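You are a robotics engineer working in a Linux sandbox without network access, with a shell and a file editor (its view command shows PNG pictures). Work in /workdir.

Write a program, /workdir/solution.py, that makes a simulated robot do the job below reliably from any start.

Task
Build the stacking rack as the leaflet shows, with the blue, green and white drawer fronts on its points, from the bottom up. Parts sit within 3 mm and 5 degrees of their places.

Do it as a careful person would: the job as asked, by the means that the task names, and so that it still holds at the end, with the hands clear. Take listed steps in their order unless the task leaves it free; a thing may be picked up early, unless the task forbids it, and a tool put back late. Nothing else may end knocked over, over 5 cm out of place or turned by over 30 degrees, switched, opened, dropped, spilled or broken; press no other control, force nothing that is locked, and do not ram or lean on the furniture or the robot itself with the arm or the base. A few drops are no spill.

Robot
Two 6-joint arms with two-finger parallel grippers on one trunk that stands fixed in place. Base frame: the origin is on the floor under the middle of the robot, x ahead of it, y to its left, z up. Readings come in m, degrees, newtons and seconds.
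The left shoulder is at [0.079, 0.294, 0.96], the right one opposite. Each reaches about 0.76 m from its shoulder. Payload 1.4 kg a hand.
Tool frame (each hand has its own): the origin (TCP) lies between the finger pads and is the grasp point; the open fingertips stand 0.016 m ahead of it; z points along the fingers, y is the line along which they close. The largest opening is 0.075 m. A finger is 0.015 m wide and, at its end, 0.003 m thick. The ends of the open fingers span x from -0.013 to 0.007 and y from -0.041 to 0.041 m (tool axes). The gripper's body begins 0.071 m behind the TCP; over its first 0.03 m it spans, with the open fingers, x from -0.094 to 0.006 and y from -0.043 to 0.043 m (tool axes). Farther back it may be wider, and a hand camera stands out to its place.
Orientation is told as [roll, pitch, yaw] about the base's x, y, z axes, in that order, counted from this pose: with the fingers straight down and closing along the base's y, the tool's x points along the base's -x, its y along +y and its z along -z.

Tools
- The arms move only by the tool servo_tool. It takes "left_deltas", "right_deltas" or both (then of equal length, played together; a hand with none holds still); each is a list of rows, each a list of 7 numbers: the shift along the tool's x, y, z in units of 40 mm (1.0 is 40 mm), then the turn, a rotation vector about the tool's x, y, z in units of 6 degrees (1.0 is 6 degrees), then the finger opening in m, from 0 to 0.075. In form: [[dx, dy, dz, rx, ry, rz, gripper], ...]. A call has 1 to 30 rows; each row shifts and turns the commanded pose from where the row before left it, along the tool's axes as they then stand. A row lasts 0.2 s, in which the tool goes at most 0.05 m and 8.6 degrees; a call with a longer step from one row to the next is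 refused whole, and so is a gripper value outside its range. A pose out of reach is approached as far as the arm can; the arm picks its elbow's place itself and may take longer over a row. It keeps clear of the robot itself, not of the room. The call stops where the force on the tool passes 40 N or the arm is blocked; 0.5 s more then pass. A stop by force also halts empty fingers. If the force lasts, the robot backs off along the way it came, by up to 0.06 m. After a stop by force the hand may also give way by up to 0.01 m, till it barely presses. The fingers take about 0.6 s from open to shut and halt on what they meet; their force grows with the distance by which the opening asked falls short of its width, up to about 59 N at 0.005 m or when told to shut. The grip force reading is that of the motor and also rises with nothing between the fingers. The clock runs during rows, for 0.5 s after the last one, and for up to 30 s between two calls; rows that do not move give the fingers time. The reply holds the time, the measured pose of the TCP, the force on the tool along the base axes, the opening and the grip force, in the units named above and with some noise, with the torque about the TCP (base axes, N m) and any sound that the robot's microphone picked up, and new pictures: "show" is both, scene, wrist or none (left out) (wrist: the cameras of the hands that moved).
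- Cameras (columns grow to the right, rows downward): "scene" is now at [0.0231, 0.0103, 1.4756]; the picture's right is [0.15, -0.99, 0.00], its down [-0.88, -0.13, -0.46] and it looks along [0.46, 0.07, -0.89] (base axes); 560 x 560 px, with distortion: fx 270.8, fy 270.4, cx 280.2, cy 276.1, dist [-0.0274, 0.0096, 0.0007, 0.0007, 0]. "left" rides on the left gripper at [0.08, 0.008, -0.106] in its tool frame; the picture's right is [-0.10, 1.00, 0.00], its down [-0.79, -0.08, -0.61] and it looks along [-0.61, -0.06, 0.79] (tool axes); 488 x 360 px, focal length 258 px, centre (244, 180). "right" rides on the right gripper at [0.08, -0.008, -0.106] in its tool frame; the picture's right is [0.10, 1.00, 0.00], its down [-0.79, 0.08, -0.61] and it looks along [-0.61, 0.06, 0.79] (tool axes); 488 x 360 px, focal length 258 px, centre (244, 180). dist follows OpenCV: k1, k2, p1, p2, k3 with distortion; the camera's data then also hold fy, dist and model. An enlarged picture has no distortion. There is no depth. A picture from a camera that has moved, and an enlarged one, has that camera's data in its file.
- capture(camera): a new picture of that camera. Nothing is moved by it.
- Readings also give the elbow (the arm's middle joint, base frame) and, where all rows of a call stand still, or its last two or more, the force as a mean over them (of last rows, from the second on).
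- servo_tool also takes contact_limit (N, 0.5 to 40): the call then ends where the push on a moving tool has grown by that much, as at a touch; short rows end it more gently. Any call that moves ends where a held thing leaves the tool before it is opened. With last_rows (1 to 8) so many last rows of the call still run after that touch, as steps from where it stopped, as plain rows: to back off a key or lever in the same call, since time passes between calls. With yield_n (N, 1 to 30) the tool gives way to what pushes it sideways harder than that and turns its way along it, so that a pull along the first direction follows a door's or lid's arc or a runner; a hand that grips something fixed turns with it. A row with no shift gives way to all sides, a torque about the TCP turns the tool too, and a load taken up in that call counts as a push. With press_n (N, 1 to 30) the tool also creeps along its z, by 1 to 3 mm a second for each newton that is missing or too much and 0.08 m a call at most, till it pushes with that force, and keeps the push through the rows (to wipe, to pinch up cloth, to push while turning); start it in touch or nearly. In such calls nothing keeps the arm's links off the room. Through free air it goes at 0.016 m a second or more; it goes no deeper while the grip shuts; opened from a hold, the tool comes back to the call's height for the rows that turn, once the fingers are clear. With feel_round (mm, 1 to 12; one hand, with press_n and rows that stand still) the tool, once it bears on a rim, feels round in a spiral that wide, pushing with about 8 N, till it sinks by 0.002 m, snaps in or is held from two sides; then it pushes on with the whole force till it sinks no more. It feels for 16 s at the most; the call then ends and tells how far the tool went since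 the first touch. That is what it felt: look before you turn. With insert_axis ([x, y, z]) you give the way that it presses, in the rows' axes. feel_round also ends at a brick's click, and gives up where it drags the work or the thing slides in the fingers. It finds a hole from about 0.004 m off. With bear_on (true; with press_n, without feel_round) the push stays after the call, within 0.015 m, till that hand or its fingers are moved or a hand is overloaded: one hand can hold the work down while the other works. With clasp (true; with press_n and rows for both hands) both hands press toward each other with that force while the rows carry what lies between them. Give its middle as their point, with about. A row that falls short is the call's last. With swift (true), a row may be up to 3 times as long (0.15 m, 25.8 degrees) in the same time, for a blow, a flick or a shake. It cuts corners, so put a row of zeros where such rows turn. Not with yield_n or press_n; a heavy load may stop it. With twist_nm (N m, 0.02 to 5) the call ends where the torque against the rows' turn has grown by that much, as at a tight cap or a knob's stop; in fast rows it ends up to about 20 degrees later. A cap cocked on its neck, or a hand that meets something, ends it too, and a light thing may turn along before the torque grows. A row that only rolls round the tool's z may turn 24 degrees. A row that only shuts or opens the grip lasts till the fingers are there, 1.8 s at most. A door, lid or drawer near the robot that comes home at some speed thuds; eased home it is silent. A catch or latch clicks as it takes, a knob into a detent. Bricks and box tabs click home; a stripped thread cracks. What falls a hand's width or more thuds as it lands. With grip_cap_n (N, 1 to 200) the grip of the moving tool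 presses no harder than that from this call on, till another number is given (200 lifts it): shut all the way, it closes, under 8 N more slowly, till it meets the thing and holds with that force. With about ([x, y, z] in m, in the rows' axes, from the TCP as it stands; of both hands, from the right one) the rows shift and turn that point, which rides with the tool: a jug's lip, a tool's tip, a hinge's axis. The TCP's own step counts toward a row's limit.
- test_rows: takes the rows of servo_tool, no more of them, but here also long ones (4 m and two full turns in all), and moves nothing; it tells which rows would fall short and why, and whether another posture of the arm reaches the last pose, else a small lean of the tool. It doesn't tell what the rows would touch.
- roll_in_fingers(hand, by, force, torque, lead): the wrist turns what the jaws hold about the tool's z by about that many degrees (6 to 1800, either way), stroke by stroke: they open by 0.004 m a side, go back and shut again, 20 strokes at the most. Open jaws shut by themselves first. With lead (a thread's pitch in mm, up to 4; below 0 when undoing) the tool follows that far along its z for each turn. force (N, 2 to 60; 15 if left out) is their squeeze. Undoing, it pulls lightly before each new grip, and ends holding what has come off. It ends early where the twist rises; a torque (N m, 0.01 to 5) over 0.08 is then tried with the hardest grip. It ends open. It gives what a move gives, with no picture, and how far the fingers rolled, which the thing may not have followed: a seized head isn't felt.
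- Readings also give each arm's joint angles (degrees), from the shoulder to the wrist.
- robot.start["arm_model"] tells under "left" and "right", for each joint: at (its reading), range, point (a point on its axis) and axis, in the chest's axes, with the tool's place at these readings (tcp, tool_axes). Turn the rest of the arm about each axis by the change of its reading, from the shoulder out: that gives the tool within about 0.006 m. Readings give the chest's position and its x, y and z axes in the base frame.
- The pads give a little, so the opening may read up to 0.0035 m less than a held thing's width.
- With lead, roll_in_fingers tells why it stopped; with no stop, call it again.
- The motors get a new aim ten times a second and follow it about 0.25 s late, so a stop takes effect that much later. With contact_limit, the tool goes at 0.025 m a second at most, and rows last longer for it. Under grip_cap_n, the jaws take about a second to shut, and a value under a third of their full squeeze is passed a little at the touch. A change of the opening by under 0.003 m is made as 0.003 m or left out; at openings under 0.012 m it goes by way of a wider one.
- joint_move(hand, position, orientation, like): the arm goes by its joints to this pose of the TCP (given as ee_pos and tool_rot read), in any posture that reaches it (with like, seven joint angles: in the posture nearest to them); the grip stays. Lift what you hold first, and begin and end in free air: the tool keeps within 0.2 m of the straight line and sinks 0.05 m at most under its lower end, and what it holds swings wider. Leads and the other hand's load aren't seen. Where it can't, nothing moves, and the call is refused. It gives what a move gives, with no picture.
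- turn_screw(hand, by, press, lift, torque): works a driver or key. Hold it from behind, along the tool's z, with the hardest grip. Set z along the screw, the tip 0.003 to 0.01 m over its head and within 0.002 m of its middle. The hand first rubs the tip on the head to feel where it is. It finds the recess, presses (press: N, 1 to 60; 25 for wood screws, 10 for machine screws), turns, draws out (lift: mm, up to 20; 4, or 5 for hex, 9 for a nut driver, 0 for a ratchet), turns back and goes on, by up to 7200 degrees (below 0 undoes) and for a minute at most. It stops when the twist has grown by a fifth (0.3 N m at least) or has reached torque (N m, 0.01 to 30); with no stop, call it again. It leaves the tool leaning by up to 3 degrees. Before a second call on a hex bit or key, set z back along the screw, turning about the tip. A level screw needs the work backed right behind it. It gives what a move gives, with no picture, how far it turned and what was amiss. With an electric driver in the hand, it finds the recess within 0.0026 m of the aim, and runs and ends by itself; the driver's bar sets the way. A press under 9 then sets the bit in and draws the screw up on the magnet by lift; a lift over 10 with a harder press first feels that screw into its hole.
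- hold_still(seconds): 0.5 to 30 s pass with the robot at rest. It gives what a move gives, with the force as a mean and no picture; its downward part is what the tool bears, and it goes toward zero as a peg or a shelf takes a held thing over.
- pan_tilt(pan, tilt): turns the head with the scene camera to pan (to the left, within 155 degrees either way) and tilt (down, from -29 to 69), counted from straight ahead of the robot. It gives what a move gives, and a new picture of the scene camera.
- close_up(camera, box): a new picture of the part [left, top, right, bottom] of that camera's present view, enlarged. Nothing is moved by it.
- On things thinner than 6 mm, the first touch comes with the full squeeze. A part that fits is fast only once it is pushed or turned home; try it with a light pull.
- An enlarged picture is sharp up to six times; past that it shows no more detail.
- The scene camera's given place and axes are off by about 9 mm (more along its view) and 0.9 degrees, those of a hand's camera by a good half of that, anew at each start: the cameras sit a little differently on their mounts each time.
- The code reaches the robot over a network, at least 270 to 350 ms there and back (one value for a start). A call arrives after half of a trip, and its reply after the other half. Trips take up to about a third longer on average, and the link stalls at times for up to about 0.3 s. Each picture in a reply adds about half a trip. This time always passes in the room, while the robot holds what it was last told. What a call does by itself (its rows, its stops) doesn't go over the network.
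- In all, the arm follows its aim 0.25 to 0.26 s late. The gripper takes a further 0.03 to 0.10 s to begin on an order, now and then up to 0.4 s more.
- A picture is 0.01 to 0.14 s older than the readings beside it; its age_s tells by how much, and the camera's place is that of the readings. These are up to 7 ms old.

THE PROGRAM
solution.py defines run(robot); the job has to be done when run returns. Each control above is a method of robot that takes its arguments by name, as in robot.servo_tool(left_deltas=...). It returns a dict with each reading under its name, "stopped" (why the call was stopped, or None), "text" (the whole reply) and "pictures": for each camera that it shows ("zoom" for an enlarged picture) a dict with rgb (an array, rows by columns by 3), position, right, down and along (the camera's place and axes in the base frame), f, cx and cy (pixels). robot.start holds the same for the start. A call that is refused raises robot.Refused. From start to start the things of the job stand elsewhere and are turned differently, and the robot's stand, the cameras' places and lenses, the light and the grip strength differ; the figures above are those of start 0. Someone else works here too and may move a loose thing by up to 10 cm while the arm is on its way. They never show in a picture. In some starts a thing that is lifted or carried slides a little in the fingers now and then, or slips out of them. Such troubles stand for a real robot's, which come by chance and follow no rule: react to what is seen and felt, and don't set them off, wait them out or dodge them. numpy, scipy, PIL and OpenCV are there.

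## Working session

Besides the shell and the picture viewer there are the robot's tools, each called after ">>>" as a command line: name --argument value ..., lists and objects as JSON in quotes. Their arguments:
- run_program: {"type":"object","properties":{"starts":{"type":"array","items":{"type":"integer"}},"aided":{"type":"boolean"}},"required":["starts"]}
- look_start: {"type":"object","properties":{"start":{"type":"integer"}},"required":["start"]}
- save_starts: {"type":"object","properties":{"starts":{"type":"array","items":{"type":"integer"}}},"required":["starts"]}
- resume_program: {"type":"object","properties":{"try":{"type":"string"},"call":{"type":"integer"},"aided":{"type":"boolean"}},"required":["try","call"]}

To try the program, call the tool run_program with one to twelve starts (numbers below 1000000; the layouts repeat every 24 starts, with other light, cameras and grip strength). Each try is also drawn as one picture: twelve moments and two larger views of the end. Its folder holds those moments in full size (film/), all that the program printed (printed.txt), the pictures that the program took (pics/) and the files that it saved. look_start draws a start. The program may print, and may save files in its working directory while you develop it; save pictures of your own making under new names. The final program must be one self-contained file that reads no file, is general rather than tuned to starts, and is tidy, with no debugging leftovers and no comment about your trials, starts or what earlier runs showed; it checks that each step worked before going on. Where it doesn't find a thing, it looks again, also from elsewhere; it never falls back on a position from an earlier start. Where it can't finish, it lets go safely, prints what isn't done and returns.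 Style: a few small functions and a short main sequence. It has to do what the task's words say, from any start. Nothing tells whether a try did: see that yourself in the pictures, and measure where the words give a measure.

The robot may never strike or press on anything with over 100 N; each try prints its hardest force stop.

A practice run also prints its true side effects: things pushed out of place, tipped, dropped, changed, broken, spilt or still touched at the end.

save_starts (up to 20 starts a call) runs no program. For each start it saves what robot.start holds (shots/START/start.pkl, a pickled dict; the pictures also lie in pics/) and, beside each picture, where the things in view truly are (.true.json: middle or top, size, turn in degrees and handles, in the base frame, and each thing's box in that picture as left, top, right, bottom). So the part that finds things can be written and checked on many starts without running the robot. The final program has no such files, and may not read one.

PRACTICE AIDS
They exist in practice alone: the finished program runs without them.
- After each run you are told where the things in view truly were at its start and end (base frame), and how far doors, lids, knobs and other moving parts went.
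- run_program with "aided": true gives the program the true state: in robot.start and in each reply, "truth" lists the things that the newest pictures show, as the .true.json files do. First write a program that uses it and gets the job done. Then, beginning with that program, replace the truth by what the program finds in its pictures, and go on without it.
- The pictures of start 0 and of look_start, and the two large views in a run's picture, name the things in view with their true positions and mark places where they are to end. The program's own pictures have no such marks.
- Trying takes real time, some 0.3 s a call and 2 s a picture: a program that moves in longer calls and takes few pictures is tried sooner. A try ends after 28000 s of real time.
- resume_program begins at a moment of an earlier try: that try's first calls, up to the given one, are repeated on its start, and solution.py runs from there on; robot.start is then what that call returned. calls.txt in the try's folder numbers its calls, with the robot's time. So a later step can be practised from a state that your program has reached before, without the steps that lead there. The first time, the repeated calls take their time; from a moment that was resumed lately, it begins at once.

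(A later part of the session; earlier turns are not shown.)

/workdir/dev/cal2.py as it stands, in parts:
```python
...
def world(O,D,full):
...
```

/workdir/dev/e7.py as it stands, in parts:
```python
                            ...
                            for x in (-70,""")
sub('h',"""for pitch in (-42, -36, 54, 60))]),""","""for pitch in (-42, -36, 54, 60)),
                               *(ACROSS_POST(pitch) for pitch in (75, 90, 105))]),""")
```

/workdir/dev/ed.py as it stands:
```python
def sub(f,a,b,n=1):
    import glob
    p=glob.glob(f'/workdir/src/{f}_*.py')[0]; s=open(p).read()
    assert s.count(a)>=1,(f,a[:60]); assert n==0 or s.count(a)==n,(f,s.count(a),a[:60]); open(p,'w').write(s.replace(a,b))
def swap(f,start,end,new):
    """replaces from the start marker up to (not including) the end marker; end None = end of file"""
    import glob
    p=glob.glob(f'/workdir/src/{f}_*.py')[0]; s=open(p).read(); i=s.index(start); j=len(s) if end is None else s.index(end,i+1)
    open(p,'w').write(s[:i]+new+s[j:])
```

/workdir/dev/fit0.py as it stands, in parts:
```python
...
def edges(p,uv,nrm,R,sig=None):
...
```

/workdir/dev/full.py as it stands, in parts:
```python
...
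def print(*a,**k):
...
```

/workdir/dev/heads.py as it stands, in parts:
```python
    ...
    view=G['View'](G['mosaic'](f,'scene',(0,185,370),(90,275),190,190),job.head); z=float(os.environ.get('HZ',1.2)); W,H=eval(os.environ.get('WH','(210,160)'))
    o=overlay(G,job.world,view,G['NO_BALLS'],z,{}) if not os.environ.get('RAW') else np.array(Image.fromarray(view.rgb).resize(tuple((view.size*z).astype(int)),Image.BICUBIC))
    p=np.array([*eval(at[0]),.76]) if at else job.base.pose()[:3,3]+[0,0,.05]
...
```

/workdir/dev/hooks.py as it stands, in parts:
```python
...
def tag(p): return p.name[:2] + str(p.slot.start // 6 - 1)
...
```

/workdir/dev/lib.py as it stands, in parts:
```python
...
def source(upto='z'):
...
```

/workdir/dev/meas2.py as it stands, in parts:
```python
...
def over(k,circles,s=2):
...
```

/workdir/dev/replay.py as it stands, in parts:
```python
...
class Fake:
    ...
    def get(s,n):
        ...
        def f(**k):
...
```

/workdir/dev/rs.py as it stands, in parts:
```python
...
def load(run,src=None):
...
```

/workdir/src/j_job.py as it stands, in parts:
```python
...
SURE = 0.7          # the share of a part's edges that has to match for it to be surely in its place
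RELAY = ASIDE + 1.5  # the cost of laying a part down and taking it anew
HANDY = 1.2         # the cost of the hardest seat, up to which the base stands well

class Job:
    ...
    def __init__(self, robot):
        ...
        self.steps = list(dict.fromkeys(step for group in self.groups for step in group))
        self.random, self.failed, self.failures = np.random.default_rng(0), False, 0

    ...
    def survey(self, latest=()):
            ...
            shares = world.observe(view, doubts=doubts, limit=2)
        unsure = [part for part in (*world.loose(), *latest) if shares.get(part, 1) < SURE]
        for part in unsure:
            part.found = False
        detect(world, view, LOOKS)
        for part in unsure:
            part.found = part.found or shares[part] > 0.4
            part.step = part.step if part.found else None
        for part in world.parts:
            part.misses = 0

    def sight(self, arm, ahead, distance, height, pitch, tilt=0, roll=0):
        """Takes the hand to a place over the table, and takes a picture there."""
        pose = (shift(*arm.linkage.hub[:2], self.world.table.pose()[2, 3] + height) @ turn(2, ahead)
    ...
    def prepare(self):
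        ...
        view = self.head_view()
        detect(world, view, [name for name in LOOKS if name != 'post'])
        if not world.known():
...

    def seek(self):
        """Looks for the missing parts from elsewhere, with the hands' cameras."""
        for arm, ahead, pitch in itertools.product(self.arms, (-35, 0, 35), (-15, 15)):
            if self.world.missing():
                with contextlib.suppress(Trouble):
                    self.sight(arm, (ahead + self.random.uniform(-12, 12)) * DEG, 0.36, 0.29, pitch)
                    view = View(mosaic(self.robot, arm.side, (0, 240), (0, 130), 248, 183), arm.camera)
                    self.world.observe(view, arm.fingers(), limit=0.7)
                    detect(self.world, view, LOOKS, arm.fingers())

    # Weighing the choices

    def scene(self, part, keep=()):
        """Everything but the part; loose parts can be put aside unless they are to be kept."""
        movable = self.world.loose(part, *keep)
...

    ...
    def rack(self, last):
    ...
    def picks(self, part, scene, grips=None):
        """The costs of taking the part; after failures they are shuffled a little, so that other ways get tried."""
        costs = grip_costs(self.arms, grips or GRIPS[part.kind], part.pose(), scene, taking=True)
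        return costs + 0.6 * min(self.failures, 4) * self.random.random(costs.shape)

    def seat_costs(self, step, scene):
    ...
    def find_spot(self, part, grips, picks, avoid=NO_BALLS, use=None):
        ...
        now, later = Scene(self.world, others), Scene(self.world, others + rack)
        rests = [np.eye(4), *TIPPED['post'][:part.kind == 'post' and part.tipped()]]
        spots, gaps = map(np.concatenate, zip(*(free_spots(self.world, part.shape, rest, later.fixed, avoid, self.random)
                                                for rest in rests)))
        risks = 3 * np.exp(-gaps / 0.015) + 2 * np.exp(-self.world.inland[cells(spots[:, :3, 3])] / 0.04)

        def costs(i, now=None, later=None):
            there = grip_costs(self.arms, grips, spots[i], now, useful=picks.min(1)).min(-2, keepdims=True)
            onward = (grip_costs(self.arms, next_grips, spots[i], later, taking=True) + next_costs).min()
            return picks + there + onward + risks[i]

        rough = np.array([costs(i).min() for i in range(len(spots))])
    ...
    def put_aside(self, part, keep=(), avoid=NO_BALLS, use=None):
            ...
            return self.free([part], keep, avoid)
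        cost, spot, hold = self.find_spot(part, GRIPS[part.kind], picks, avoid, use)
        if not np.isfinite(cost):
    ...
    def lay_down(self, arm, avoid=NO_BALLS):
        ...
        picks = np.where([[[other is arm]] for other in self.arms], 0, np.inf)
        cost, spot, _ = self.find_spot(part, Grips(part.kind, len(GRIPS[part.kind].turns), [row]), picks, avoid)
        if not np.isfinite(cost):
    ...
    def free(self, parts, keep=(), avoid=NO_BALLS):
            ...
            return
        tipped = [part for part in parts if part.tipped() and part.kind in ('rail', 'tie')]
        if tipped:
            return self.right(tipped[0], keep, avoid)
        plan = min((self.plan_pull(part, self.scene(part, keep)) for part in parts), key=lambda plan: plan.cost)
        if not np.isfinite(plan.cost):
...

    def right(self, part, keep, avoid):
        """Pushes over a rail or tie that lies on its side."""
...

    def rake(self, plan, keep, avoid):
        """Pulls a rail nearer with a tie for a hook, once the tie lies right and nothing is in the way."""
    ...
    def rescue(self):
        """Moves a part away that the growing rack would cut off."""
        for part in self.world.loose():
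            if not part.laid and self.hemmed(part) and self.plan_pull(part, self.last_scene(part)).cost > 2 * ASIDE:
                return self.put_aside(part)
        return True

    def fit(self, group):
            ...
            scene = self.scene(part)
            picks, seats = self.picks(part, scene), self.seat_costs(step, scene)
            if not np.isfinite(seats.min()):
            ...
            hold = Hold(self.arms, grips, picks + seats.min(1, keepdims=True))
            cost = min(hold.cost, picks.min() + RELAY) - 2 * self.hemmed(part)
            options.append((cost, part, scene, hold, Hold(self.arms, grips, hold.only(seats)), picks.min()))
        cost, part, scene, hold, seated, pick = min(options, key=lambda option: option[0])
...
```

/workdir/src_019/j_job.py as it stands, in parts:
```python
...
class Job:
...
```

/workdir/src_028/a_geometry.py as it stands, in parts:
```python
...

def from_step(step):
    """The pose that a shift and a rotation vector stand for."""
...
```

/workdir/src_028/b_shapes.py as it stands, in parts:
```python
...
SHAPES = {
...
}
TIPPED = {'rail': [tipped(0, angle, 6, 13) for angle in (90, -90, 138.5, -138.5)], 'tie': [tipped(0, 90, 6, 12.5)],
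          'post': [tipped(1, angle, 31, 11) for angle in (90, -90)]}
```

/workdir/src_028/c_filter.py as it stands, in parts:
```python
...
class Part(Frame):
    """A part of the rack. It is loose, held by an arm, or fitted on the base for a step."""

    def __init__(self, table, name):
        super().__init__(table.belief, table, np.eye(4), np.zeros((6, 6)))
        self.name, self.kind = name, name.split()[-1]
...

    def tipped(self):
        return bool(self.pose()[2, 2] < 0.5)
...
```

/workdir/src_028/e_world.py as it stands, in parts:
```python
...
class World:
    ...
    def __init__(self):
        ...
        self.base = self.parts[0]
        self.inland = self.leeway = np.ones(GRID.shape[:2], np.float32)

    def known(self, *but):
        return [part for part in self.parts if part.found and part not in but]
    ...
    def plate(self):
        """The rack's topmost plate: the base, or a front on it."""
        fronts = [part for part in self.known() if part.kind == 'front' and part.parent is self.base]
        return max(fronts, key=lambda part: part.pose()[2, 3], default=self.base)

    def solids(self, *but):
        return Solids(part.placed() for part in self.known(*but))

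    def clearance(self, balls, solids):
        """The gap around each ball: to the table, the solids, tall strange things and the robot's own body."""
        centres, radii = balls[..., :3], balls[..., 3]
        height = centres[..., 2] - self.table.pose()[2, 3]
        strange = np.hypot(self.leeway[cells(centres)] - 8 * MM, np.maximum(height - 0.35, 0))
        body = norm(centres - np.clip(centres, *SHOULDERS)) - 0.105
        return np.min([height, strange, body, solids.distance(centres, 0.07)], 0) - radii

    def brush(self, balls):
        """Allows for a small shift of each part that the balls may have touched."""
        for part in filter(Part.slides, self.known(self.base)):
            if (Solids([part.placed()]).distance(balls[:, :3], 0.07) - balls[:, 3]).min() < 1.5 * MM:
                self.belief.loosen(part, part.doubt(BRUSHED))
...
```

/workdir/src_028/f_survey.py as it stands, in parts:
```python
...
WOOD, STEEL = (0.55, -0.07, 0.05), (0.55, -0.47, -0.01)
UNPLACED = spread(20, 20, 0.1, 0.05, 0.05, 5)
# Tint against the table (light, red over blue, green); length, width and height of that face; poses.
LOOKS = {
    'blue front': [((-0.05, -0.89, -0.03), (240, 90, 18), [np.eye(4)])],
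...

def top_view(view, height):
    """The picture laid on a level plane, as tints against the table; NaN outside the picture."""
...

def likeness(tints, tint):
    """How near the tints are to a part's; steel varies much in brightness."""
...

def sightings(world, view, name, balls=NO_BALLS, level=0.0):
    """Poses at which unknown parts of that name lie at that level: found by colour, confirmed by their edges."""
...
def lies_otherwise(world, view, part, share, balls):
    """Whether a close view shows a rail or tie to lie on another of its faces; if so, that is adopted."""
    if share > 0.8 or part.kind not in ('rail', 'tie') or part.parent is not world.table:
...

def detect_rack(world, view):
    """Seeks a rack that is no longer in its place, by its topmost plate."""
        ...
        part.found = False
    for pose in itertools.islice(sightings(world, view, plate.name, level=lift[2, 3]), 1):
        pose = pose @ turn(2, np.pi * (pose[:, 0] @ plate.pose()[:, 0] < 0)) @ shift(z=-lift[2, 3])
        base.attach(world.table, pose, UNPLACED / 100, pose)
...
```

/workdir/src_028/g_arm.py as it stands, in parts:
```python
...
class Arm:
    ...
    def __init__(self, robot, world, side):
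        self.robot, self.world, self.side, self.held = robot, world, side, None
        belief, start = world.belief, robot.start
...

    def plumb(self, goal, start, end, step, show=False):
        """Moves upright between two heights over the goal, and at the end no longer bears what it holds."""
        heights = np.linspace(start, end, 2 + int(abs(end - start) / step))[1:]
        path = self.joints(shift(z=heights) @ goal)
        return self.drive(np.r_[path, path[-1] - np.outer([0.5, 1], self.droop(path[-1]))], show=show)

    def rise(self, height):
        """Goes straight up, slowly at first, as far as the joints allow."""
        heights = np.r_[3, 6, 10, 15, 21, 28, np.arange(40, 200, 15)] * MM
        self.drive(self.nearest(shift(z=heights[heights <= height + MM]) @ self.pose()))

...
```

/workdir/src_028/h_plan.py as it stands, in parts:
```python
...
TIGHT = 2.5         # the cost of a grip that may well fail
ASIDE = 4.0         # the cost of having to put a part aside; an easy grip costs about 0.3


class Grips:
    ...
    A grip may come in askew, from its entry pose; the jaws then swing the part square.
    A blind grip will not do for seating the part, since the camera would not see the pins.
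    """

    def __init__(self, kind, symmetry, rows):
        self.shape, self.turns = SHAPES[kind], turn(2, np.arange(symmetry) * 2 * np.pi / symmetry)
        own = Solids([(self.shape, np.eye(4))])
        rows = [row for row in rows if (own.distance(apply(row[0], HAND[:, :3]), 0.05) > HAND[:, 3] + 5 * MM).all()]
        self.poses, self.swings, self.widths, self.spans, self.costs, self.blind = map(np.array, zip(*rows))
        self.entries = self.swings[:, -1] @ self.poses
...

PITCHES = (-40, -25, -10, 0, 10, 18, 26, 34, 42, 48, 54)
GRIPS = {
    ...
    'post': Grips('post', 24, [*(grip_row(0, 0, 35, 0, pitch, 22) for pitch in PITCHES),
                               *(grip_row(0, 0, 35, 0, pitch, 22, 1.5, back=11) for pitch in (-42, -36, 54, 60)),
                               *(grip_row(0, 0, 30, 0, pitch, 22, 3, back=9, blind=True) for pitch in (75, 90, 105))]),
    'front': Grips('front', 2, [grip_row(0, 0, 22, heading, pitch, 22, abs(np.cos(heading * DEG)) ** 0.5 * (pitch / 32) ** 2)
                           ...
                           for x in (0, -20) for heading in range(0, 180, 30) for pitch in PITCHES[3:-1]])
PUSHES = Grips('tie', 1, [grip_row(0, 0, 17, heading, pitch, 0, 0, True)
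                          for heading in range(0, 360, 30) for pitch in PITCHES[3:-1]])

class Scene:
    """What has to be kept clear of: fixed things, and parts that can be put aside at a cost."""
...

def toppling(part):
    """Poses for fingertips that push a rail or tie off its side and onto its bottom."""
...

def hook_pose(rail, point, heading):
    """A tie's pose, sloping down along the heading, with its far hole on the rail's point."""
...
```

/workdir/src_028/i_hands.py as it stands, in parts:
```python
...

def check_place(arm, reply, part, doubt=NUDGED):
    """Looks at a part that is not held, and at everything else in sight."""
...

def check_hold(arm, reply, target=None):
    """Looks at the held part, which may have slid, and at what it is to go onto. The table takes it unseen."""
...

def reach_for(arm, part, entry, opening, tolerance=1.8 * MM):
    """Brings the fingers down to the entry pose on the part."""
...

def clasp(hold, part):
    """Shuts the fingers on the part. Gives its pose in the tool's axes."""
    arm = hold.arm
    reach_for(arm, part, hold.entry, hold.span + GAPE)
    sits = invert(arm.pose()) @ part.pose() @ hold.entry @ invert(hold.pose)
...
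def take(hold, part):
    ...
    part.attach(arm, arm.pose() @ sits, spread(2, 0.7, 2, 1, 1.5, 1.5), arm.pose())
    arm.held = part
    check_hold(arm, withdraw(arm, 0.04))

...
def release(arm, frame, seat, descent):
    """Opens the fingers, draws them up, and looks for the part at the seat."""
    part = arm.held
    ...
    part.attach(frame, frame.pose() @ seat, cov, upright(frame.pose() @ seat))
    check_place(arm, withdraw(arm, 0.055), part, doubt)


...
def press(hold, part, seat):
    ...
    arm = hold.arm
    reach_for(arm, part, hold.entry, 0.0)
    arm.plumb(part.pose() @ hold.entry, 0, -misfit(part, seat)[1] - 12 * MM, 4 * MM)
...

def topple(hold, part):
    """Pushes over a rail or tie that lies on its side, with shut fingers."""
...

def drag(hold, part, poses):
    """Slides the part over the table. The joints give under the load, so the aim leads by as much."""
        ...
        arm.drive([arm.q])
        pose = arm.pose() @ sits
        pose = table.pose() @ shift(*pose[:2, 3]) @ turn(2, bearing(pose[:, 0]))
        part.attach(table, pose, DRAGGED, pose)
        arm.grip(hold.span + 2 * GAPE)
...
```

```bash
cd /workdir/dev; cat > six.py <<'P'
from rs import *
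import pickle
def head(run,n,src=None):
    d,G=load(run,src); f=Fake(d)
    n=next(i for i in range(n,len(f.calls)) if all(f.calls[i-k][0]=='close_up' and f.calls[i-k][1]['camera']=='scene' for k in range(6)))
    job=G['restore'](d+'/snap/%04d.pkl'%min((s for s in snaps(d) if s>=n),default=snaps(d)[-1])); f.n=n-6
    view=G['View'](G['mosaic'](f,'scene',(0,185,370),(90,275),190,190),job.head)
    truth={}
    for i in range(n-5,n+1):
        for o in f.calls[i][2].get('truth') or []: truth[tuple(o['centre'])]=o
    return G,job,view,list(truth.values()),n
CASES=[('028*196',341),('028*197',365),('028*199',309),('028*194',186),('028*194',500),('028*198',150),('028*193',50),('028*195',164),('028*195',351),('028*195',651),('028*192',191),('028*192',555),('028*197',311)]
if __name__=='__main__':
  for run,n in CASES:
    G,job,view,truth,n=head(run,n); print(run,n,'missing',[p.name for p in job.world.missing()],'base',job.base.pose()[:2,3].round(2))
    for o in truth:
        if o.get('tilt',0)>2 or 'front' in o['name'] and o['centre'][2]>.78: print('    ',o['name'],o['centre'],o.get('yaw'),o.get('tilt'),o['foot_top_z'])
P
python3 six.py
```

```text
028*196 341 missing ['post'] base [0.48 0.27]
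     blue slab front [0.486, 0.268, 0.803] -144.0 0 [0.782, 0.824]
     rack post [0.39, -0.004, 0.751] 46.0 90 [0.736, 0.766]
     rack post [0.492, 0.125, 0.751] 161.0 90 [0.736, 0.766]
     rack post [0.427, 0.24, 0.812] -65.0 90 [0.798, 0.826]
028*197 365 missing [] base [0.47 0.36]
     blue slab front [0.466, 0.364, 0.803] -127.0 0 [0.782, 0.824]
     rack post [0.49, 0.221, 0.751] -63.0 90 [0.738, 0.763]
     rack post [0.681, 0.196, 0.751] -159.0 90 [0.737, 0.765]
028*199 309 missing [] base [0.46 0.32]
     blue slab front [0.466, 0.325, 0.803] -127.0 0 [0.782, 0.824]
     rack post [0.426, 0.164, 0.759] -21.0 109 [0.73, 0.787]
028*194 194 missing [] base [0.48 0.34]
     pointed rail [0.38, 0.202, 0.753] -142.0 153 [0.731, 0.775]
028*194 515 missing [] base [0.48 0.34]
     pointed rail [0.334, 0.165, 0.752] -160.0 176 [0.738, 0.765]
     blue slab front [0.478, 0.33, 0.803] -126.0 0 [0.782, 0.824]
028*198 158 missing [] base [0.52 0.18]
     pointed rail [0.49, 0.331, 0.755] -149.0 172 [0.733, 0.777]
028*193 50 missing [] base [0.5  0.21]
028*195 164 missing [] base [0.45 0.34]
     pointed rail [0.515, 0.466, 0.749] -111.0 138 [0.733, 0.766]
028*195 351 missing ['post'] base [0.45 0.34]
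     pointed rail [0.515, 0.466, 0.749] -111.0 138 [0.733, 0.766]
     blue slab front [0.454, 0.337, 0.803] -115.0 0 [0.782, 0.824]
     rack post [0.442, 0.045, 0.751] -75.0 90 [0.739, 0.763]
028*195 651 missing ['green front'] base [0.45 0.34]
     pointed rail [0.515, 0.466, 0.749] -111.0 138 [0.733, 0.766]
     blue slab front [0.455, 0.337, 0.803] -115.0 0 [0.782, 0.824]
     green slab front [0.449, 0.338, 0.877] -114.0 0 [0.856, 0.898]
     rack post [0.442, 0.045, 0.751] -75.0 90 [0.739, 0.763]
028*192 191 missing ['post'] base [0.48 0.28]
     blue slab front [0.494, 0.275, 0.803] -138.0 0 [0.782, 0.824]
     rack post [0.391, 0.042, 0.751] -95.0 90 [0.736, 0.766]
028*192 555 missing ['rail'] base [0.48 0.28]
     blue slab front [0.494, 0.275, 0.803] -138.0 0 [0.782, 0.824]
     green slab front [0.495, 0.276, 0.877] -138.0 0 [0.856, 0.898]
028*197 311 missing ['post'] base [0.47 0.36]
     blue slab front [0.466, 0.364, 0.803] -127.0 0 [0.782, 0.824]
     rack post [0.49, 0.221, 0.751] -63.0 90 [0.738, 0.763]
     rack post [0.506, 0.117, 0.761] -7.0 95 [0.741, 0.78]
```

```bash
cd /workdir/dev; cat > six2.py <<'P'
from six import *
for run,n,name in [('028*196',341,'post'),('028*199',309,'post'),('028*197',311,'post'),('028*194',186,'rail'),('028*194',500,'rail'),('028*198',150,'rail'),('028*195',164,'rail'),('028*195',651,'green front')]:
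    G,job,view,truth,n=head(run,n); globals().update({k:v for k,v in G.items() if k in('shift','turn','spread','adjoint','invert','Solids','Part','from_step','SHAPES','MM','DEG','patches','likeness','top_view','LOOKS','tipped','norm','NO_BALLS','upright')}); w=job.world
    o=[o for o in truth if name.split()[0] in o['name'] and (o['tilt']>2 or 'front' in name)][-1]; c=np.array(o['centre'])
    off=w.base.pose()[:3,3]+[0,0,.024]-np.array([t for t in truth if 'base' in t['name']][0]['centre']); c=c+off
    print(run,n,name,o['centre'],o['tilt'],'off',(off*1e3).round())
    for p in w.loose():
        if p.name==name and norm((p.pose()[:3,3]-c)[:2])<.06: p.found=False
    shape=SHAPES[name.split()[-1]]; tint,(L,W,H),rests=LOOKS[name][-1]
    level=.116 if 'front' in name else .06 if c[2]>.8 else 0
    floor=w.table.pose()@shift(z=level); t0=time.time()
    pl=[floor@p for p in itertools.islice(patches(likeness(top_view(view,floor[2,3]+H*MM),tint),L,W),24)] if (itertools:=__import__('itertools')) else 0
    i=int(np.argmin([norm((p[:3,3]-c)[:2]) for p in pl])); place=pl[i]; print('   patch',i,'of',len(pl),((place[:3,3]-c)*1e3).round(),'%.1fs'%(time.time()-t0))
    if name=='rail': rests=rests+[tipped(0,180,6,16)]
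    for rest in rests:
      out=[]
      for cov in (spread(4,4,.1,.05,.05,3),spread(6,6,6,14,8,5)):
        pose=place@rest; t0=time.time()
        for it in range(2):
            ol=view.outline(shape,pose,Solids([(shape,pose),*map(Part.placed,w.known())]),NO_BALLS)
            if len(ol[0])<20: share=0; break
            A=adjoint(invert(pose)@place@shift(z=.01)); cv=A@cov@A.T/(1+3*it)
            share,step=view.fit(pose,*ol,cv,cv)[:2]; pose=pose@from_step(step)
        mid=pose@shift(z={'rail':11,'post':45,'front':21}[name.split()[-1]]*MM)
        out.append('%.2f n%d tilt %3.0f err %s'%(share,len(ol[0]),np.degrees(np.arccos(pose[2,2])),((mid[:3,3]-c)*1e3).round()))
      print('   rest %4.0f'%(np.degrees(np.arccos(rest[2,2]))),' | '.join(out),'%.2fs'%(time.time()-t0))
P
python3 six2.py
```

```text
028*196 341 post [0.427, 0.24, 0.812] 90 off [-3.  1. -6.]
   patch 5 of 24 [ -7.  -4. -12.] 0.4s
   rest   90 0.71 n87 tilt  90 err [ 9.  4. -1.] | 0.72 n83 tilt  88 err [ 9.  5. -1.] 0.01s
   rest   90 0.83 n106 tilt  90 err [ 1.  1. -1.] | 0.84 n104 tilt  89 err [-3. -1.  5.] 0.02s
028*199 309 post [0.426, 0.164, 0.759] 109 off [-7. -0. -3.]
   patch 20 of 24 [  1.  -5. -19.] 0.4s
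   rest   90 0.67 n79 tilt  90 err [ 8.  3. -8.] | 0.71 n78 tilt  92 err [ 8.  3. -9.] 0.01s
   rest   90 0.68 n96 tilt  90 err [ 2. -3. -8.] | 0.73 n78 tilt 112 err [10. -2. -8.] 0.01s
028*197 311 post [0.506, 0.117, 0.761] 95 off [ 1. -4. -3.]
   patch 4 of 24 [  3. -11. -21.] 0.4s
   rest   90 0.84 n58 tilt  90 err [  5.  -1. -10.] | 0.83 n61 tilt  89 err [ 4. -1. -7.] 0.01s
   rest   90 0.77 n63 tilt  90 err [  2. -15. -10.] | 0.77 n68 tilt  90 err [  1. -15.  -7.] 0.01s
028*194 194 rail [0.38, 0.202, 0.753] 153 off [-2.  5. -1.]
   patch 0 of 22 [  3.  -3. -13.] 0.4s
   rest    0 0.51 n185 tilt   0 err [ 0. -3. -2.] | 0.76 n162 tilt  29 err [-1. -3.  5.] 0.02s
   rest   90 0.43 n169 tilt  90 err [ 6.  3. -0.] | 0.98 n83 tilt 148 err [ 2. -1. -2.] 0.02s
   rest   90 0.45 n192 tilt  90 err [-2. -3. -0.] | 0.83 n192 tilt  32 err [ 0. -3.  1.] 0.02s
   rest  138 0.79 n144 tilt 139 err [ 5.  1. -4.] | 0.99 n122 tilt 151 err [ 1. -1. -1.] 0.01s
   rest  138 0.49 n169 tilt 139 err [-4. -6. -4.] | 0.69 n165 tilt 169 err [-0. -3. -5.] 0.02s
   rest  180 0.59 n164 tilt 180 err [-4. -6. -2.] | 0.99 n122 tilt 153 err [ 0. -2.  1.] 0.02s
028*194 515 rail [0.334, 0.165, 0.752] 176 off [-1.  5. -2.]
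   patch 2 of 19 [  6.   1. -12.] 0.4s
   rest    0 0.78 n171 tilt   0 err [ 7. -0. -1.] | 0.88 n186 tilt   5 err [ 2. -2.  9.] 0.02s
   rest   90 0.65 n149 tilt  90 err [10.  2.  1.] | 0.70 n152 tilt  93 err [9. 0. 5.] 0.02s
   rest   90 0.55 n173 tilt  90 err [ 1. -2.  1.] | 0.80 n140 tilt 114 err [-4. -4. -2.] 0.02s
   rest  138 0.57 n149 tilt 138 err [10.  2. -3.] | 0.95 n83 tilt 179 err [ 1. -1. -3.] 0.01s
   rest  138 0.53 n169 tilt 139 err [ 2. -1. -3.] | 0.99 n167 tilt 176 err [ 0. -2.  1.] 0.02s
   rest  180 0.95 n153 tilt 180 err [ 2. -1. -1.] | 0.99 n167 tilt 176 err [ 1. -2.  1.] 0.02s
028*198 158 rail [0.49, 0.331, 0.755] 172 off [-2.  4. -0.]
   patch 4 of 23 [  4.   7. -15.] 0.4s
   rest    0 0.86 n147 tilt   0 err [ 6.  7. -4.] | 0.86 n147 tilt   2 err [ 5.  6. -3.] 0.02s
   rest   90 0.69 n135 tilt  90 err [ 6.  7. -2.] | 0.79 n135 tilt  73 err [ 9.  9. -0.] 0.02s
   rest   90 0.65 n162 tilt  90 err [-2.  1. -2.] | 0.67 n159 tilt 107 err [ 1.  3. -2.] 0.02s
   rest  138 0.76 n96 tilt 139 err [ 4.  7. -6.] | 0.83 n126 tilt 139 err [ 3.  4. -3.] 0.02s
   rest  138 0.94 n51 tilt 139 err [ 1.  3. -6.] | 0.96 n49 tilt 140 err [ 1.  3. -6.] 0.01s
   rest  180 0.98 n152 tilt 180 err [-0.  2. -4.] | 0.99 n153 tilt 176 err [ 2.  2. -7.] 0.02s
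028*195 164 rail [0.515, 0.466, 0.749] 138 off [-1.  4. -4.]
   patch 3 of 24 [ 2. -2. -9.] 0.4s
   rest    0 0.65 n172 tilt   0 err [2. 1. 2.] | 0.84 n100 tilt  40 err [ 2. -0. -1.] 0.02s
   rest   90 0.62 n154 tilt  90 err [-1.  2.  4.] | 0.68 n168 tilt  99 err [ 5.  3. -1.] 0.02s
   rest   90 0.67 n182 tilt  90 err [  5. -11.   4.] | 0.63 n178 tilt  84 err [-3. -7.  2.] 0.02s
   rest  138 0.94 n111 tilt 139 err [-1.  1.  0.] | 0.92 n72 tilt 135 err [-1.  1. -0.] 0.02s
   rest  138 0.85 n43 tilt 139 err [-10. -11.   0.] | 0.67 n172 tilt 172 err [-2. -3. -2.] 0.02s
   rest  180 0.63 n145 tilt 180 err [-6. -5.  2.] | 0.96 n77 tilt 148 err [-5. -4.  4.] 0.02s
028*195 651 green front [0.449, 0.338, 0.877] 0 off [-2.  4. -4.]
   patch 0 of 3 [ -3.  -0. -21.] 0.4s
   rest    0 0.95 n165 tilt   0 err [-0. -0. -0.] | 0.98 n170 tilt   1 err [-0. -0. -0.] 0.02s
```

```bash
cd /workdir/dev; cat > e_tmp.py <<'P'
from ed import *
# shapes
swap('b',"TIPPED = {'rail'",None,'''TIPPED = {'rail': [tipped(0, angle, 6, height) for angle, height in ((90, 13), (-90, 13), (138.5, 13), (-138.5, 13), (180, 16))],
          'tie': [tipped(0, 90, 6, 12.5)], 'post': [tipped(1, angle, 31, 11) for angle in (90, -90)]}
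''')
sub('c','''    def tipped(self):''','''    def middle(self):
        return apply(self.pose(), self.shape.solids[:1, :3])[0]

    def tipped(self):''')
sub('c','''"""A part of the rack. It is loose, held by an arm, or fitted on the base for a step."""''',
'''"""A part of the rack. It is loose, held by an arm, or fitted on the base for a step.

    The parent of a loose part is the table only if it lies flat on that; else it is the base.
    """''')
# world
sub('e','''        self.inland = self.leeway = np.ones(GRID.shape[:2], np.float32)
''','''        self.inland = self.leeway = np.ones(GRID.shape[:2], np.float32)
        self.vacant = []
''')
sub('e','''        fronts = [part for part in self.known() if part.kind == 'front' and part.parent is self.base]
        return max(fronts, key=lambda part: part.pose()[2, 3], default=self.base)
''','''        fronts = [part for part in self.known() if part.kind == 'front' and part.parent is self.base]
        return max((part for part in fronts if norm(part.local[:2, 3]) < 0.02),
                   key=lambda part: part.local[2, 3], default=self.base)

    def levels(self):
        """Heights at which a fallen part may lie: the table, the topmost plate, and the rails above that."""
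        tops = [(part.pose() - self.table.pose())[2, 3] + 2 * part.shape.solids[0, 5] for part in self.known()
                if part is self.plate() or part.step and part.kind == 'rail']
        return [0.0, *sorted({round(top, 2) for top in tops})[-2:]]

    def levelled(self, pose):
        """The pose, laid flat on the table."""
        return self.table.pose() @ shift(*pose[:2, 3]) @ turn(2, bearing(pose[:, 0]))

    def mirage(self, pose):
        """Whether a part has been looked for there in vain, again and again."""
        return sum(norm((pose - place)[:2, 3]) < 0.015 for place in self.vacant) > 2
''')
# survey
sub('f','''UNPLACED = spread(20, 20, 0.1, 0.05, 0.05, 5)
''','''UNPLACED = spread(20, 20, 0.1, 0.05, 0.05, 5)
FLAT, LEANING = spread(4, 4, 0.1, 0.05, 0.05, 3), spread(6, 6, 6, 14, 8, 5)
''')
swap('f','def sightings','def detect_rack','''class Sighting:
    """A shape that is fitted to a picture at about a place, flat or leaning, and the weight of the evidence for it."""

    def __init__(self, world, view, balls, shape, place, rest, flat):
        self.pose, self.share, self.weight = place @ rest, 0.0, -np.inf
        self.on_table = flat and place[2, 3] < world.table.pose()[2, 3] + MM
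        for cov in (FLAT,) if flat else (LEANING, LEANING / 4):
            outline = view.outline(shape, self.pose, Solids([(shape, self.pose), *map(Part.placed, world.known())]), balls)
            if len(outline[0]) < 30:
                return
            from_place, from_table = (adjoint(invert(self.pose) @ axes) for axes in (place, world.table.pose()))
            cov = from_place @ cov @ from_place.T
            camera = from_table @ world.relation(view, world.table)[1] @ from_table.T
            share, step = view.fit(self.pose, *outline, cov + flat * camera, cov)[:2]
            planar = np.linalg.solve(from_place, step) * [1, 1, 0, 0, 0, 1]
            self.pose = place @ from_step(planar) @ rest if flat else self.pose @ from_step(step)
        self.share = share
        self.weight = (share - 0.65 + 0.04 * flat * (1 + rest[2, 2].clip(0))) * len(outline[0])


def likeliest(world, view, balls, shape, place, rests, fallen=True):
    """The best of the ways in which the shape may lie at the place; only one that may have fallen can lean."""
    return max((Sighting(world, view, balls, shape, place, rest, flat) for rest in rests for flat in {True, not fallen}),
               key=lambda sighting: sighting.weight)


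def sightings(world, view, name, balls=NO_BALLS, level=0.0, fallen=False):
    """Where unknown parts of that name lie at that level: found by colour, confirmed by their edges."""
    kind, floor = name.split()[-1], world.table.pose() @ shift(z=level)
    for tint, (length, width, height), rests in LOOKS[name]:
        rests = [rest for rest in rests if fallen or rest[2, 2] > 0.5]
        likely = likeness(top_view(view, floor[2, 3] + height * MM), tint) * (world.inland > 0) * (world.leeway > 0.03)
        if level and fallen:
            likely *= norm(GRID - world.base.pose()[:2, 3]) < 0.24
        for place in itertools.islice(patches(likely, length, width), 24 if rests else 0):
            solids, place = world.solids(), floor @ place
            foot, face = apply(place, np.outer([4, height], Z) * MM)
            if solids.distance(face if fallen else foot, 0.1) > 0 and not solids.hide(view.camera.pose()[:3, 3], face[None])[0]:
                sighting = likeliest(world, view, balls, SHAPES[kind], place, rests, fallen and kind != 'base')
                if sighting.share > 0.65 and not world.mirage(sighting.pose):
                    yield sighting


def adopt(world, view, part, sighting, balls):
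    """Takes the part to be lying where it was sighted."""
    parent, cov = (world.table, UNPLACED) if sighting.on_table else (world.base, spread(10, 10, 8, 6, 6, 4))
    part.attach(parent, sighting.pose, cov, upright(sighting.pose))
    part.found, part.step, part.misses, part.laid = True, None, 0, False
    world.align(view, part, view.outline(*part.placed(), world.solids(), balls), near=True)


def take_stock(world, view, names):
    """Seeks the missing parts of those names as they were laid out: upright on the table."""
    for name in names:
        for part, sighting in zip([part for part in world.missing() if part.name == name], sightings(world, view, name)):
            adopt(world, view, part, sighting, NO_BALLS)


def detect(world, view, balls=NO_BALLS):
    """Seeks each missing part wherever and however it may have come to lie."""
    for part in sorted(world.missing(), key=lambda part: bool(part.step)):
        levels = world.levels() if part is not world.base else [0.0]
        seen = [sighting for level in levels for sighting in sightings(world, view, part.name, balls, level, True)]
        if seen:
            adopt(world, view, part, max(seen, key=lambda sighting: sighting.weight), balls)


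def lies_otherwise(world, view, part, share, balls):
    """Whether a close view shows a rail or tie to lie on another of its faces; if so, that is adopted."""
    if share > 0.8 or part.kind not in ('rail', 'tie'):
        return False
    pose = part.pose() @ shift(z=6 * MM)
    place = shift(z=max(pose[2, 3] - world.table.pose()[2, 3] - 16 * MM, 0)) @ world.levelled(pose)
    part.found = False
    best = likeliest(world, view, balls, part.shape, place, LOOKS[part.name][0][2])
    part.found = True
    if best.share < max(0.7, share + 0.12) or best.pose[:, 2] @ pose[:, 2] > np.cos(5 * DEG):
        return False
    adopt(world, view, part, best, balls)
    return True


''')
sub('f','''    for pose in itertools.islice(sightings(world, view, plate.name, level=lift[2, 3]), 1):
        pose = pose @ turn(2, np.pi * (pose[:, 0] @ plate.pose()[:, 0] < 0)) @ shift(z=-lift[2, 3])''',
'''    for seen in itertools.islice(sightings(world, view, plate.name, level=lift[2, 3]), 1):
        pose = seen.pose @ turn(2, np.pi * (seen.pose[:, 0] @ plate.pose()[:, 0] < 0)) @ shift(z=-lift[2, 3])''')
sub('f','''"""Whether a close view shows a rail or tie to lie on another of its faces; if so, that is adopted."""''','''"""Whether a close view shows a rail or tie to lean or to lie on another face; if so, that is adopted."""''')
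# arm
sub('g','''self.robot, self.world, self.side, self.held = robot, world, side, None''','''self.robot, self.world, self.side, self.held, self.grips = robot, world, side, None, None''')
sub('g','''    def plumb(self, goal, start, end, step, show=False):
        """Moves upright between two heights over the goal, and at the end no longer bears what it holds."""
        heights = np.linspace(start, end, 2 + int(abs(end - start) / step))[1:]
        path = self.joints(shift(z=heights) @ goal)''','''    def plumb(self, goal, start, end, step, show=False, up=Z):
        """Moves straight between two heights over the goal, and at the end no longer bears what it holds."""
        heights = np.linspace(start, end, 2 + int(abs(end - start) / step))[1:]
        path = self.joints(shift(*np.outer(up, heights)) @ goal)''')
sub('g','''    def rise(self, height):''','''    def rise(self, height, up=Z):''')
sub('g','''self.drive(self.nearest(shift(z=heights[heights <= height + MM]) @ self.pose()))''','''self.drive(self.nearest(shift(*np.outer(up, heights[heights <= height + MM])) @ self.pose()))''')
# plan
sub('h','''ASIDE = 4.0         # the cost of having to put a part aside; an easy grip costs about 0.3
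''','''ASIDE = 4.0         # the cost of having to put a part aside; an easy grip costs about 0.3
RELAY = 5.5         # the cost of laying a part down and taking it anew
''')
sub('j','''RELAY = ASIDE + 1.5  # the cost of laying a part down and taking it anew
''','')
sub('h','''    A blind grip will not do for seating the part, since the camera would not see the pins.
    """

    def __init__(self, kind, symmetry, rows):
        self.shape, self.turns = SHAPES[kind], turn(2, np.arange(symmetry) * 2 * np.pi / symmetry)
''','''    A blind grip will not do for seating the part, since the camera would not see the pins.
    Grips for a fallen part come with the poses in which it can be let go; they go in and out along the fingers.
    """

    def __init__(self, kind, symmetry, rows, rests=None):
        self.shape, self.turns = SHAPES[kind], turn(2, np.arange(symmetry) * 2 * np.pi / symmetry)
        self.rests = rests
''')
sub('h','''PITCHES = (-40''','''def fallen_rows(rest, places, floor, width, cost):
    """Grips from above, from either end, on a part that lies tipped over. The cost depends on heading and pitch."""
    rows = [grip_row(x, 0, floor, heading, pitch, width, cost(heading, pitch) + (x / 70) ** 2, True)
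            for x in places for heading in (0, 180) for pitch in (-35, -15, 0, 15, 30, 42, 54)]
    return [(invert(rest) @ pose, *others) for pose, *others in rows]


PITCHES = (-40''')
sub('h','''for pitch in (-42, -36, 54, 60)),
                               *(grip_row(0, 0, 30, 0, pitch, 22, 3, back=9, blind=True) for pitch in (75, 90, 105))]),''','''for pitch in (-42, -36, 54, 60))]),''')
swap('h','PUSHES = Grips','class Scene','''# A rail or tie is righted by taking it by its faces and letting it go tilted so far that it drops on its bottom.
FALLEN = {
    'rail': Grips('rail', 2, [*fallen_rows(TIPPED['rail'][0], (-60, 0, 60), 16, 12, lambda *_: 0),
                              *fallen_rows(TIPPED['rail'][2], (-60, 0, 60), 4, 27, lambda *_: RELAY),
                              *fallen_rows(TIPPED['rail'][4], (-60, 0, 60), 13, 26, lambda *_: RELAY)],
                  [tipped(0, 45, 6, 13.5), TIPPED['rail'][2], tipped(0, 165, 6, 16)]),
    'tie': Grips('tie', 2, fallen_rows(TIPPED['tie'][0], (-70, -35, 0, 35, 70), 15.5, 12, lambda *_: 0), [tipped(0, 45, 6, 13)]),
    'post': Grips('post', 24, [row for places, floor, width in (((-22, 0, 20), 3.5, 22), ((48,), 5, 10)) for row in fallen_rows(
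        TIPPED['post'][0], places, floor, width, lambda heading, pitch: RELAY * (heading == 0 or pitch < 30))],
                  [np.eye(4), TIPPED['post'][0]]),
}


def grips_for(part):
    return FALLEN[part.kind] if part.tipped() and part.kind in FALLEN else GRIPS[part.kind]


''')
swap('h','def toppling','def hook_pose','')
# hands
swap('i','def check_place','def check_hold','''def check_place(arm, reply, part, doubt=NUDGED, anyhow=False):
    """Looks at a part that is not held, and at everything else in sight. With anyhow, it may lie on any face."""
    share = arm.look(reply, {part: part.doubt(doubt)}).get(part, 0)
    if anyhow and lies_otherwise(arm.world, arm.view(reply), part, share, arm.fingers()):
        raise Trouble(f'the {part.name} lies otherwise than it seemed')
    if share < 0.5:
        part.misses += 2
        arm.world.vacant += [part.pose()] * part.slides()
        raise Trouble(f'the {part.name} is not where it was expected')


''')
swap('i','def reach_for','def clasp','''def reach_for(hold, part, opening, tolerance=1.8 * MM):
    """Brings the fingers down to the hold's entry pose on the part."""
    def entry():
        return part.pose() @ hold.entry

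    def miss():
        way = (arm.pose() - entry())[:3, 3]
        return norm(np.cross(way, up)), way @ up

    arm, up = hold.arm, -entry()[:3, 2] if hold.grips.rests else Z
    check_place(arm, approach(arm, entry(), 0.07, opening), part, anyhow=True)
    for learning in (1.0, 0.6, 0.5, 0.5):
        check_place(arm, arm.hover(shift(*0.022 * up) @ entry(), learning), part)
        if miss()[0] < tolerance and abs(miss()[1] - 0.022) < 3 * MM:
            break
    if miss()[0] > GAPE / 2:
        raise Trouble(f'the fingers cannot be brought to the {part.name}')
    arm.plumb(entry(), 0.022, 0, 6 * MM, up=up)
    if miss()[1] > 1.5 * MM:
        arm.plumb(entry(), 0, -min(miss()[1], 5 * MM), 0.01, up=up)


''')
sub('i','reach_for(arm, part, hold.entry, hold.span + GAPE)','reach_for(hold, part, hold.span + GAPE)')
sub('i','reach_for(arm, part, hold.entry, 0.0)','reach_for(hold, part, 0.0)')
sub('i','''    arm.held = part
''','''    arm.held, arm.grips = part, hold.grips
''')
sub('i','''    """Opens the fingers, draws them up, and looks for the part at the seat."""''','''    """Opens the fingers, draws them up, and looks for the part at the seat. One that had fallen is sought anew."""''')
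sub('i','''    check_place(arm, withdraw(arm, 0.055), part, doubt)
''','''    if arm.grips.rests:
        part.found = False
        arm.rise(0.028, -arm.pose()[:3, 2])
        arm.rise(0.04)
    else:
        check_place(arm, withdraw(arm, 0.055), part, doubt)
''')
swap('i','def topple','def drag','')
sub('i','''        pose = arm.pose() @ sits
        pose = table.pose() @ shift(*pose[:2, 3]) @ turn(2, bearing(pose[:, 0]))
''','''        pose = arm.world.levelled(arm.pose() @ sits)
''')
# job
sub('j','''self.random, self.failed, self.failures = np.random.default_rng(0), False, 0''','''self.random, self.failed, self.failures, self.sought = np.random.default_rng(0), False, 0, 0''')
sub('j','''        unsure = [part for part in (*world.loose(), *latest) if shares.get(part, 1) < SURE]
        for part in unsure:
            part.found = False
        detect(world, view, LOOKS)
''','''        shares.update({part: 0 for part in world.loose() if world.mirage(part.pose())})
        unsure = [part for part in (*world.loose(), *latest) if shares.get(part, 1) < SURE]
        for part in unsure:
            part.found = False
        detect(world, view)
''')
sub('j','''        for part in world.parts:
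            part.misses = 0
''','''        for part in world.parts:
            part.misses = 0
        if len(world.missing()) > self.sought:
            self.seek()
''')
sub('j','''        detect(world, view, [name for name in LOOKS if name != 'post'])''','''        take_stock(world, view, [name for name in LOOKS if name != 'post'])''')
sub('j','''            detect(world, view, LOOKS)
        for arm''','''            take_stock(world, view, LOOKS)
        for arm''')
swap('j','    def seek','    # Weighing','''    def seek(self):
        """Looks for the missing parts from elsewhere, with the hands' cameras."""
        postures = (0.36, 0.29, -15, 0), (0.46, 0.3, 10, 110), (0.36, 0.29, 15, 0)
        for arm, ahead, (distance, height, pitch, roll) in itertools.product(self.arms, (35, 0, -35), postures):
            if self.world.missing():
                aside, roll = self.random.uniform(-1, 1, 2) * (12, roll)
                with contextlib.suppress(Trouble):
                    self.sight(arm, (ahead + aside) * DEG, distance, height, pitch, roll=roll)
                    view = View(mosaic(self.robot, arm.side, (0, 240), (0, 130), 248, 183), arm.camera)
                    self.world.observe(view, arm.fingers(), limit=0.7)
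                    detect(self.world, view, arm.fingers())
        self.sought = len(self.world.missing())

''')
sub('j','grips or GRIPS[part.kind], part.pose()','grips or grips_for(part), part.pose()')
sub('j','''        rests = [np.eye(4), *TIPPED['post'][:part.kind == 'post' and part.tipped()]]
''','')
sub('j','''                                                for rest in rests)))''','''                                                for rest in grips.rests or [np.eye(4)])))''')
sub('j','''        def costs(i, now=None, later=None):
            there = grip_costs(self.arms, grips, spots[i], now, useful=picks.min(1)).min(-2, keepdims=True)
            onward = (grip_costs(self.arms, next_grips, spots[i], later, taking=True) + next_costs).min()
            return picks + there + onward + risks[i]
''','''        def onward(spot, scene):
            if spot[2, 2] < 0.5:
                return grip_costs(self.arms, FALLEN[part.kind], spot, scene, taking=True) + RELAY
            return grip_costs(self.arms, next_grips, self.world.levelled(spot), scene, taking=True) + next_costs

        def costs(i, now=None, later=None):
            there = grip_costs(self.arms, grips, spots[i], now, useful=picks.min(1)).min(-2, keepdims=True)
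            return picks + there + onward(spots[i], later).min() + risks[i]
''')
sub('j','self.find_spot(part, GRIPS[part.kind], picks, avoid, use)','self.find_spot(part, grips_for(part), picks, avoid, use)')
sub('j','''        cost, spot, _ = self.find_spot(part, Grips(part.kind, len(GRIPS[part.kind].turns), [row]), picks, avoid)''',
'''        cost, spot, _ = self.find_spot(part, Grips(part.kind, len(arm.grips.turns), [row], arm.grips.rests), picks, avoid)''')
sub('j','''        tipped = [part for part in parts if part.tipped() and part.kind in ('rail', 'tie')]
        if tipped:
            return self.right(tipped[0], keep, avoid)
''','')
swap('j','    def right(','    def rake','')
sub('j','''        for part in self.world.loose():
            if part.parent is self.base and part.name != step.name:
                return self.put_aside(part)
        stock = [part for part in self.world.loose() if part.name == step.name]
''','''        strays = [part for part in self.world.loose() if part.parent is self.base or part.tipped()]
        for part in strays:
            if part.name != step.name:
                return self.put_aside(part)
        stock = strays or [part for part in self.world.loose() if part.name == step.name]
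''')
sub('j','''            picks, seats = self.picks(part, scene), self.seat_costs(step, scene)''','''            picks, seats = self.picks(part, scene, grips), self.seat_costs(step, scene)''')
sub('j','''            cost = min(hold.cost, picks.min() + RELAY) - 2 * self.hemmed(part)
            options.append((cost, part, scene, hold, Hold(self.arms, grips, hold.only(seats)), picks.min()))''',
'''            pick = (self.picks(part, scene) if part.tipped() else picks).min()
            cost = min(hold.cost, pick + RELAY) - 2 * self.hemmed(part)
            options.append((cost, part, scene, hold, Hold(self.arms, grips, hold.only(seats)), pick))''')
P
python3 e_tmp.py; cat > t5.py <<'P'
from lib import *
G={}; exec(source(),G); globals().update(G)
for k,g in FALLEN.items(): print(k,len(g.poses),(g.costs<RELAY).sum())
g=FALLEN['post']
for p,c in zip(g.poses,g.costs):
    if c<RELAY: print((p[:3,3]*1e3).round(),p[:3,2].round(2),p[:3,0].round(2))
print(GRIPS['post'].poses[9].round(2))
P
python3 t5.py
```

```text
rail 122 42
tie 68 68
post 56 12
[-10.  -0.  11.] [ 0.87  0.   -0.5 ] [ 0.5  -0.    0.87]
[-9. -0. 15.] [ 0.74  0.   -0.67] [ 0.67 -0.    0.74]
[-7. -0. 18.] [ 0.59  0.   -0.81] [ 0.81 -0.    0.59]
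[-10.  -0.  33.] [ 0.87  0.   -0.5 ] [ 0.5  -0.    0.87]
[-9. -0. 37.] [ 0.74  0.   -0.67] [ 0.67 -0.    0.74]
[-7. -0. 40.] [ 0.59  0.   -0.81] [ 0.81 -0.    0.59]
[-10.  -0.  53.] [ 0.87  0.   -0.5 ] [ 0.5  -0.    0.87]
[-9. -0. 57.] [ 0.74  0.   -0.67] [ 0.67 -0.    0.74]
[-7. -0. 60.] [ 0.59  0.   -0.81] [ 0.81 -0.    0.59]
[-11.  -0.  81.] [ 0.87  0.   -0.5 ] [ 0.5  -0.    0.87]
[-10.  -0.  85.] [ 0.74  0.   -0.67] [ 0.67 -0.    0.74]
[-9. -0. 88.] [ 0.59  0.   -0.81] [ 0.81 -0.    0.59]
[[-0.67  0.    0.74  0.  ]
 [ 0.    1.    0.    0.  ]
 [-0.74  0.   -0.67  0.05]
 [ 0.    0.    0.    1.  ]]
```

```bash
cd /workdir/dev; cat > e_tmp.py <<'P'
from ed import *
sub('h','for pitch in (-35, -15, 0, 15, 30, 42, 54)]','for pitch in (-42, -32, -15, 0, 15, 30, 42, 54)]')
sub('h','lambda heading, pitch: RELAY * (heading == 0 or pitch < 30))]','lambda heading, pitch: RELAY * (pitch * np.sign(heading - 90) < 30))]')
sub('h','> HAND[:, 3] + 5 * MM).all()]','> HAND[:, 3] + 5 * MM).all()] or rows')
sub('j','''        self.sought = len(self.world.missing())

''','''
''')
sub('j','''            self.seek()

    def sight''','''            self.seek()
        self.sought = len(world.missing())

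    def sight''')
sub('j','''        detect(world, view)
''','''        detect(world, view, rivals=shares)
''')
sub('f','''def detect(world, view, balls=NO_BALLS):
    """Seeks each missing part wherever and however it may have come to lie."""''','''def detect(world, view, balls=NO_BALLS, rivals=()):
    """Seeks each missing part however it may have come to lie. A find has to beat the share of its rival old pose."""''')
sub('f','''        seen = [sighting for level in levels for sighting in sightings(world, view, part.name, balls, level, True)]''',
'''        seen = [sighting for level in levels for sighting in sightings(world, view, part.name, balls, level, True)
                if sighting.share > dict(rivals).get(part, 0) + 0.08]''')
sub('f','''            solids, place = world.solids(), floor @ place
            foot, face = apply(place, np.outer([4, height], Z) * MM)
            if solids.distance(face if fallen else foot, 0.1) > 0 and not solids.hide(view.camera.pose()[:3, 3], face[None])[0]:
                sighting = likeliest(world, view, balls, SHAPES[kind], place, rests, fallen and kind != 'base')
''','''            if unexplained(world, view, name, *apply(floor @ place, np.outer([0.5, 1], Z) * height * MM)):
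                sighting = likeliest(world, view, balls, SHAPES[kind], floor @ place, rests, fallen and kind != 'base')
''')
sub('f','''def sightings(''','''def unexplained(world, view, name, middle, face):
    """Whether a part may be there: in no other, behind no other, and not just a known one of its name seen farther off."""
    eye, solids = view.camera.pose()[:3, 3], world.solids()
    alike = Solids(part.placed() for part in world.known() if part.name == name)
    return solids.distance(middle, 0.1) > 0 and not solids.hide(eye, face[None]) and not alike.hide(eye, 2 * face[None] - eye)


def sightings(''')
sub('c','''    def middle(self):
        return apply(self.pose(), self.shape.solids[:1, :3])[0]

''','')
P
python3 e_tmp.py; cat > six3.py <<'P'
from six import *
src=source()+open('hooks.py').read()
for run,n in CASES:
    G,job,view,truth,n=head(run,n,src); globals().update({k:v for k,v in G.items() if k in('shift','MM','norm','detect','tag','Hold','grips_for','Trouble','GRIPS','RELAY')}); w=job.world; w.vacant=[]; job.failures=0
    off=w.base.pose()[:3,3]+[0,0,.024]-np.array([t for t in truth if 'base' in t['name']][0]['centre'])
    odd=[o for o in truth if o.get('tilt',0)>2]
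    for p in w.loose():
        if p.tipped() or p.name=='post' and norm(p.pose()[:2,3]-[.68,.37])<.03 or any(norm((p.pose()[:3,3]-o['centre'])[:2])<.03 and p.kind in o['name'] for o in odd): p.found=False
    miss=w.missing(); t0=time.time(); w.observe(view,limit=2); detect(w,view); print(run,n,'%.1fs'%(time.time()-t0),np.round(w.levels(),3))
    for p in miss:
        if not p.found: print('    ',tag(p),'not found'); continue
        c=(p.pose()@shift(z={'rail':11,'post':45,'front':21,'tie':6}[p.kind]*MM))[:3,3]-off
        o=min(truth,key=lambda o:norm(c-o['centre'])); t0=time.time()
        picks=job.picks(p,job.scene(p)); s=''
        if np.isfinite(picks.min()):
            cost,spot,hold=job.find_spot(p,grips_for(p),picks); s='cost %.1f'%cost
            if hold: s+=' %s pitch %.0f w%.0f spot %s tilt %.0f blockers %s'%(hold.arm.side,G['_pitch'](p.pose()@hold.pose),hold.width*1e3,spot[:2,3].round(2),np.degrees(np.arccos(spot[2,2])),[tag(b) for b in job.scene(p).blockers(hold.entry_space(p.pose()))])
        print('    ',tag(p),'table' if p.parent is w.table else 'astray',c.round(2),'tilt %.0f/%s'%(np.degrees(np.arccos(p.pose()[2,2])),o.get('tilt')),'err',((c-o['centre'])*1e3).round(),'pick %.1f'%picks.min(),s,'%.0fs'%(time.time()-t0))
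P
python3 six3.py
```

```text
028*196 341 14.6s [0.   0.03 0.06]Traceback (most recent call last):
  File "/workdir/dev/six3.py", line 17, in <module>
    if hold: s+=' %s pitch %.0f w%.0f spot %s tilt %.0f blockers %s'%(hold.arm.side,G['_pitch'](p.pose()@hold.pose),hold.width*1e3,spot[:2,3].round(2),np.degrees(np.arccos(spot[2,2])),[tag(b) for b in job.scene(p).blockers(hold.entry_space(p.pose()))])
                                                                                    ~^^^^^^^^^^
KeyError: '_pitch'
```

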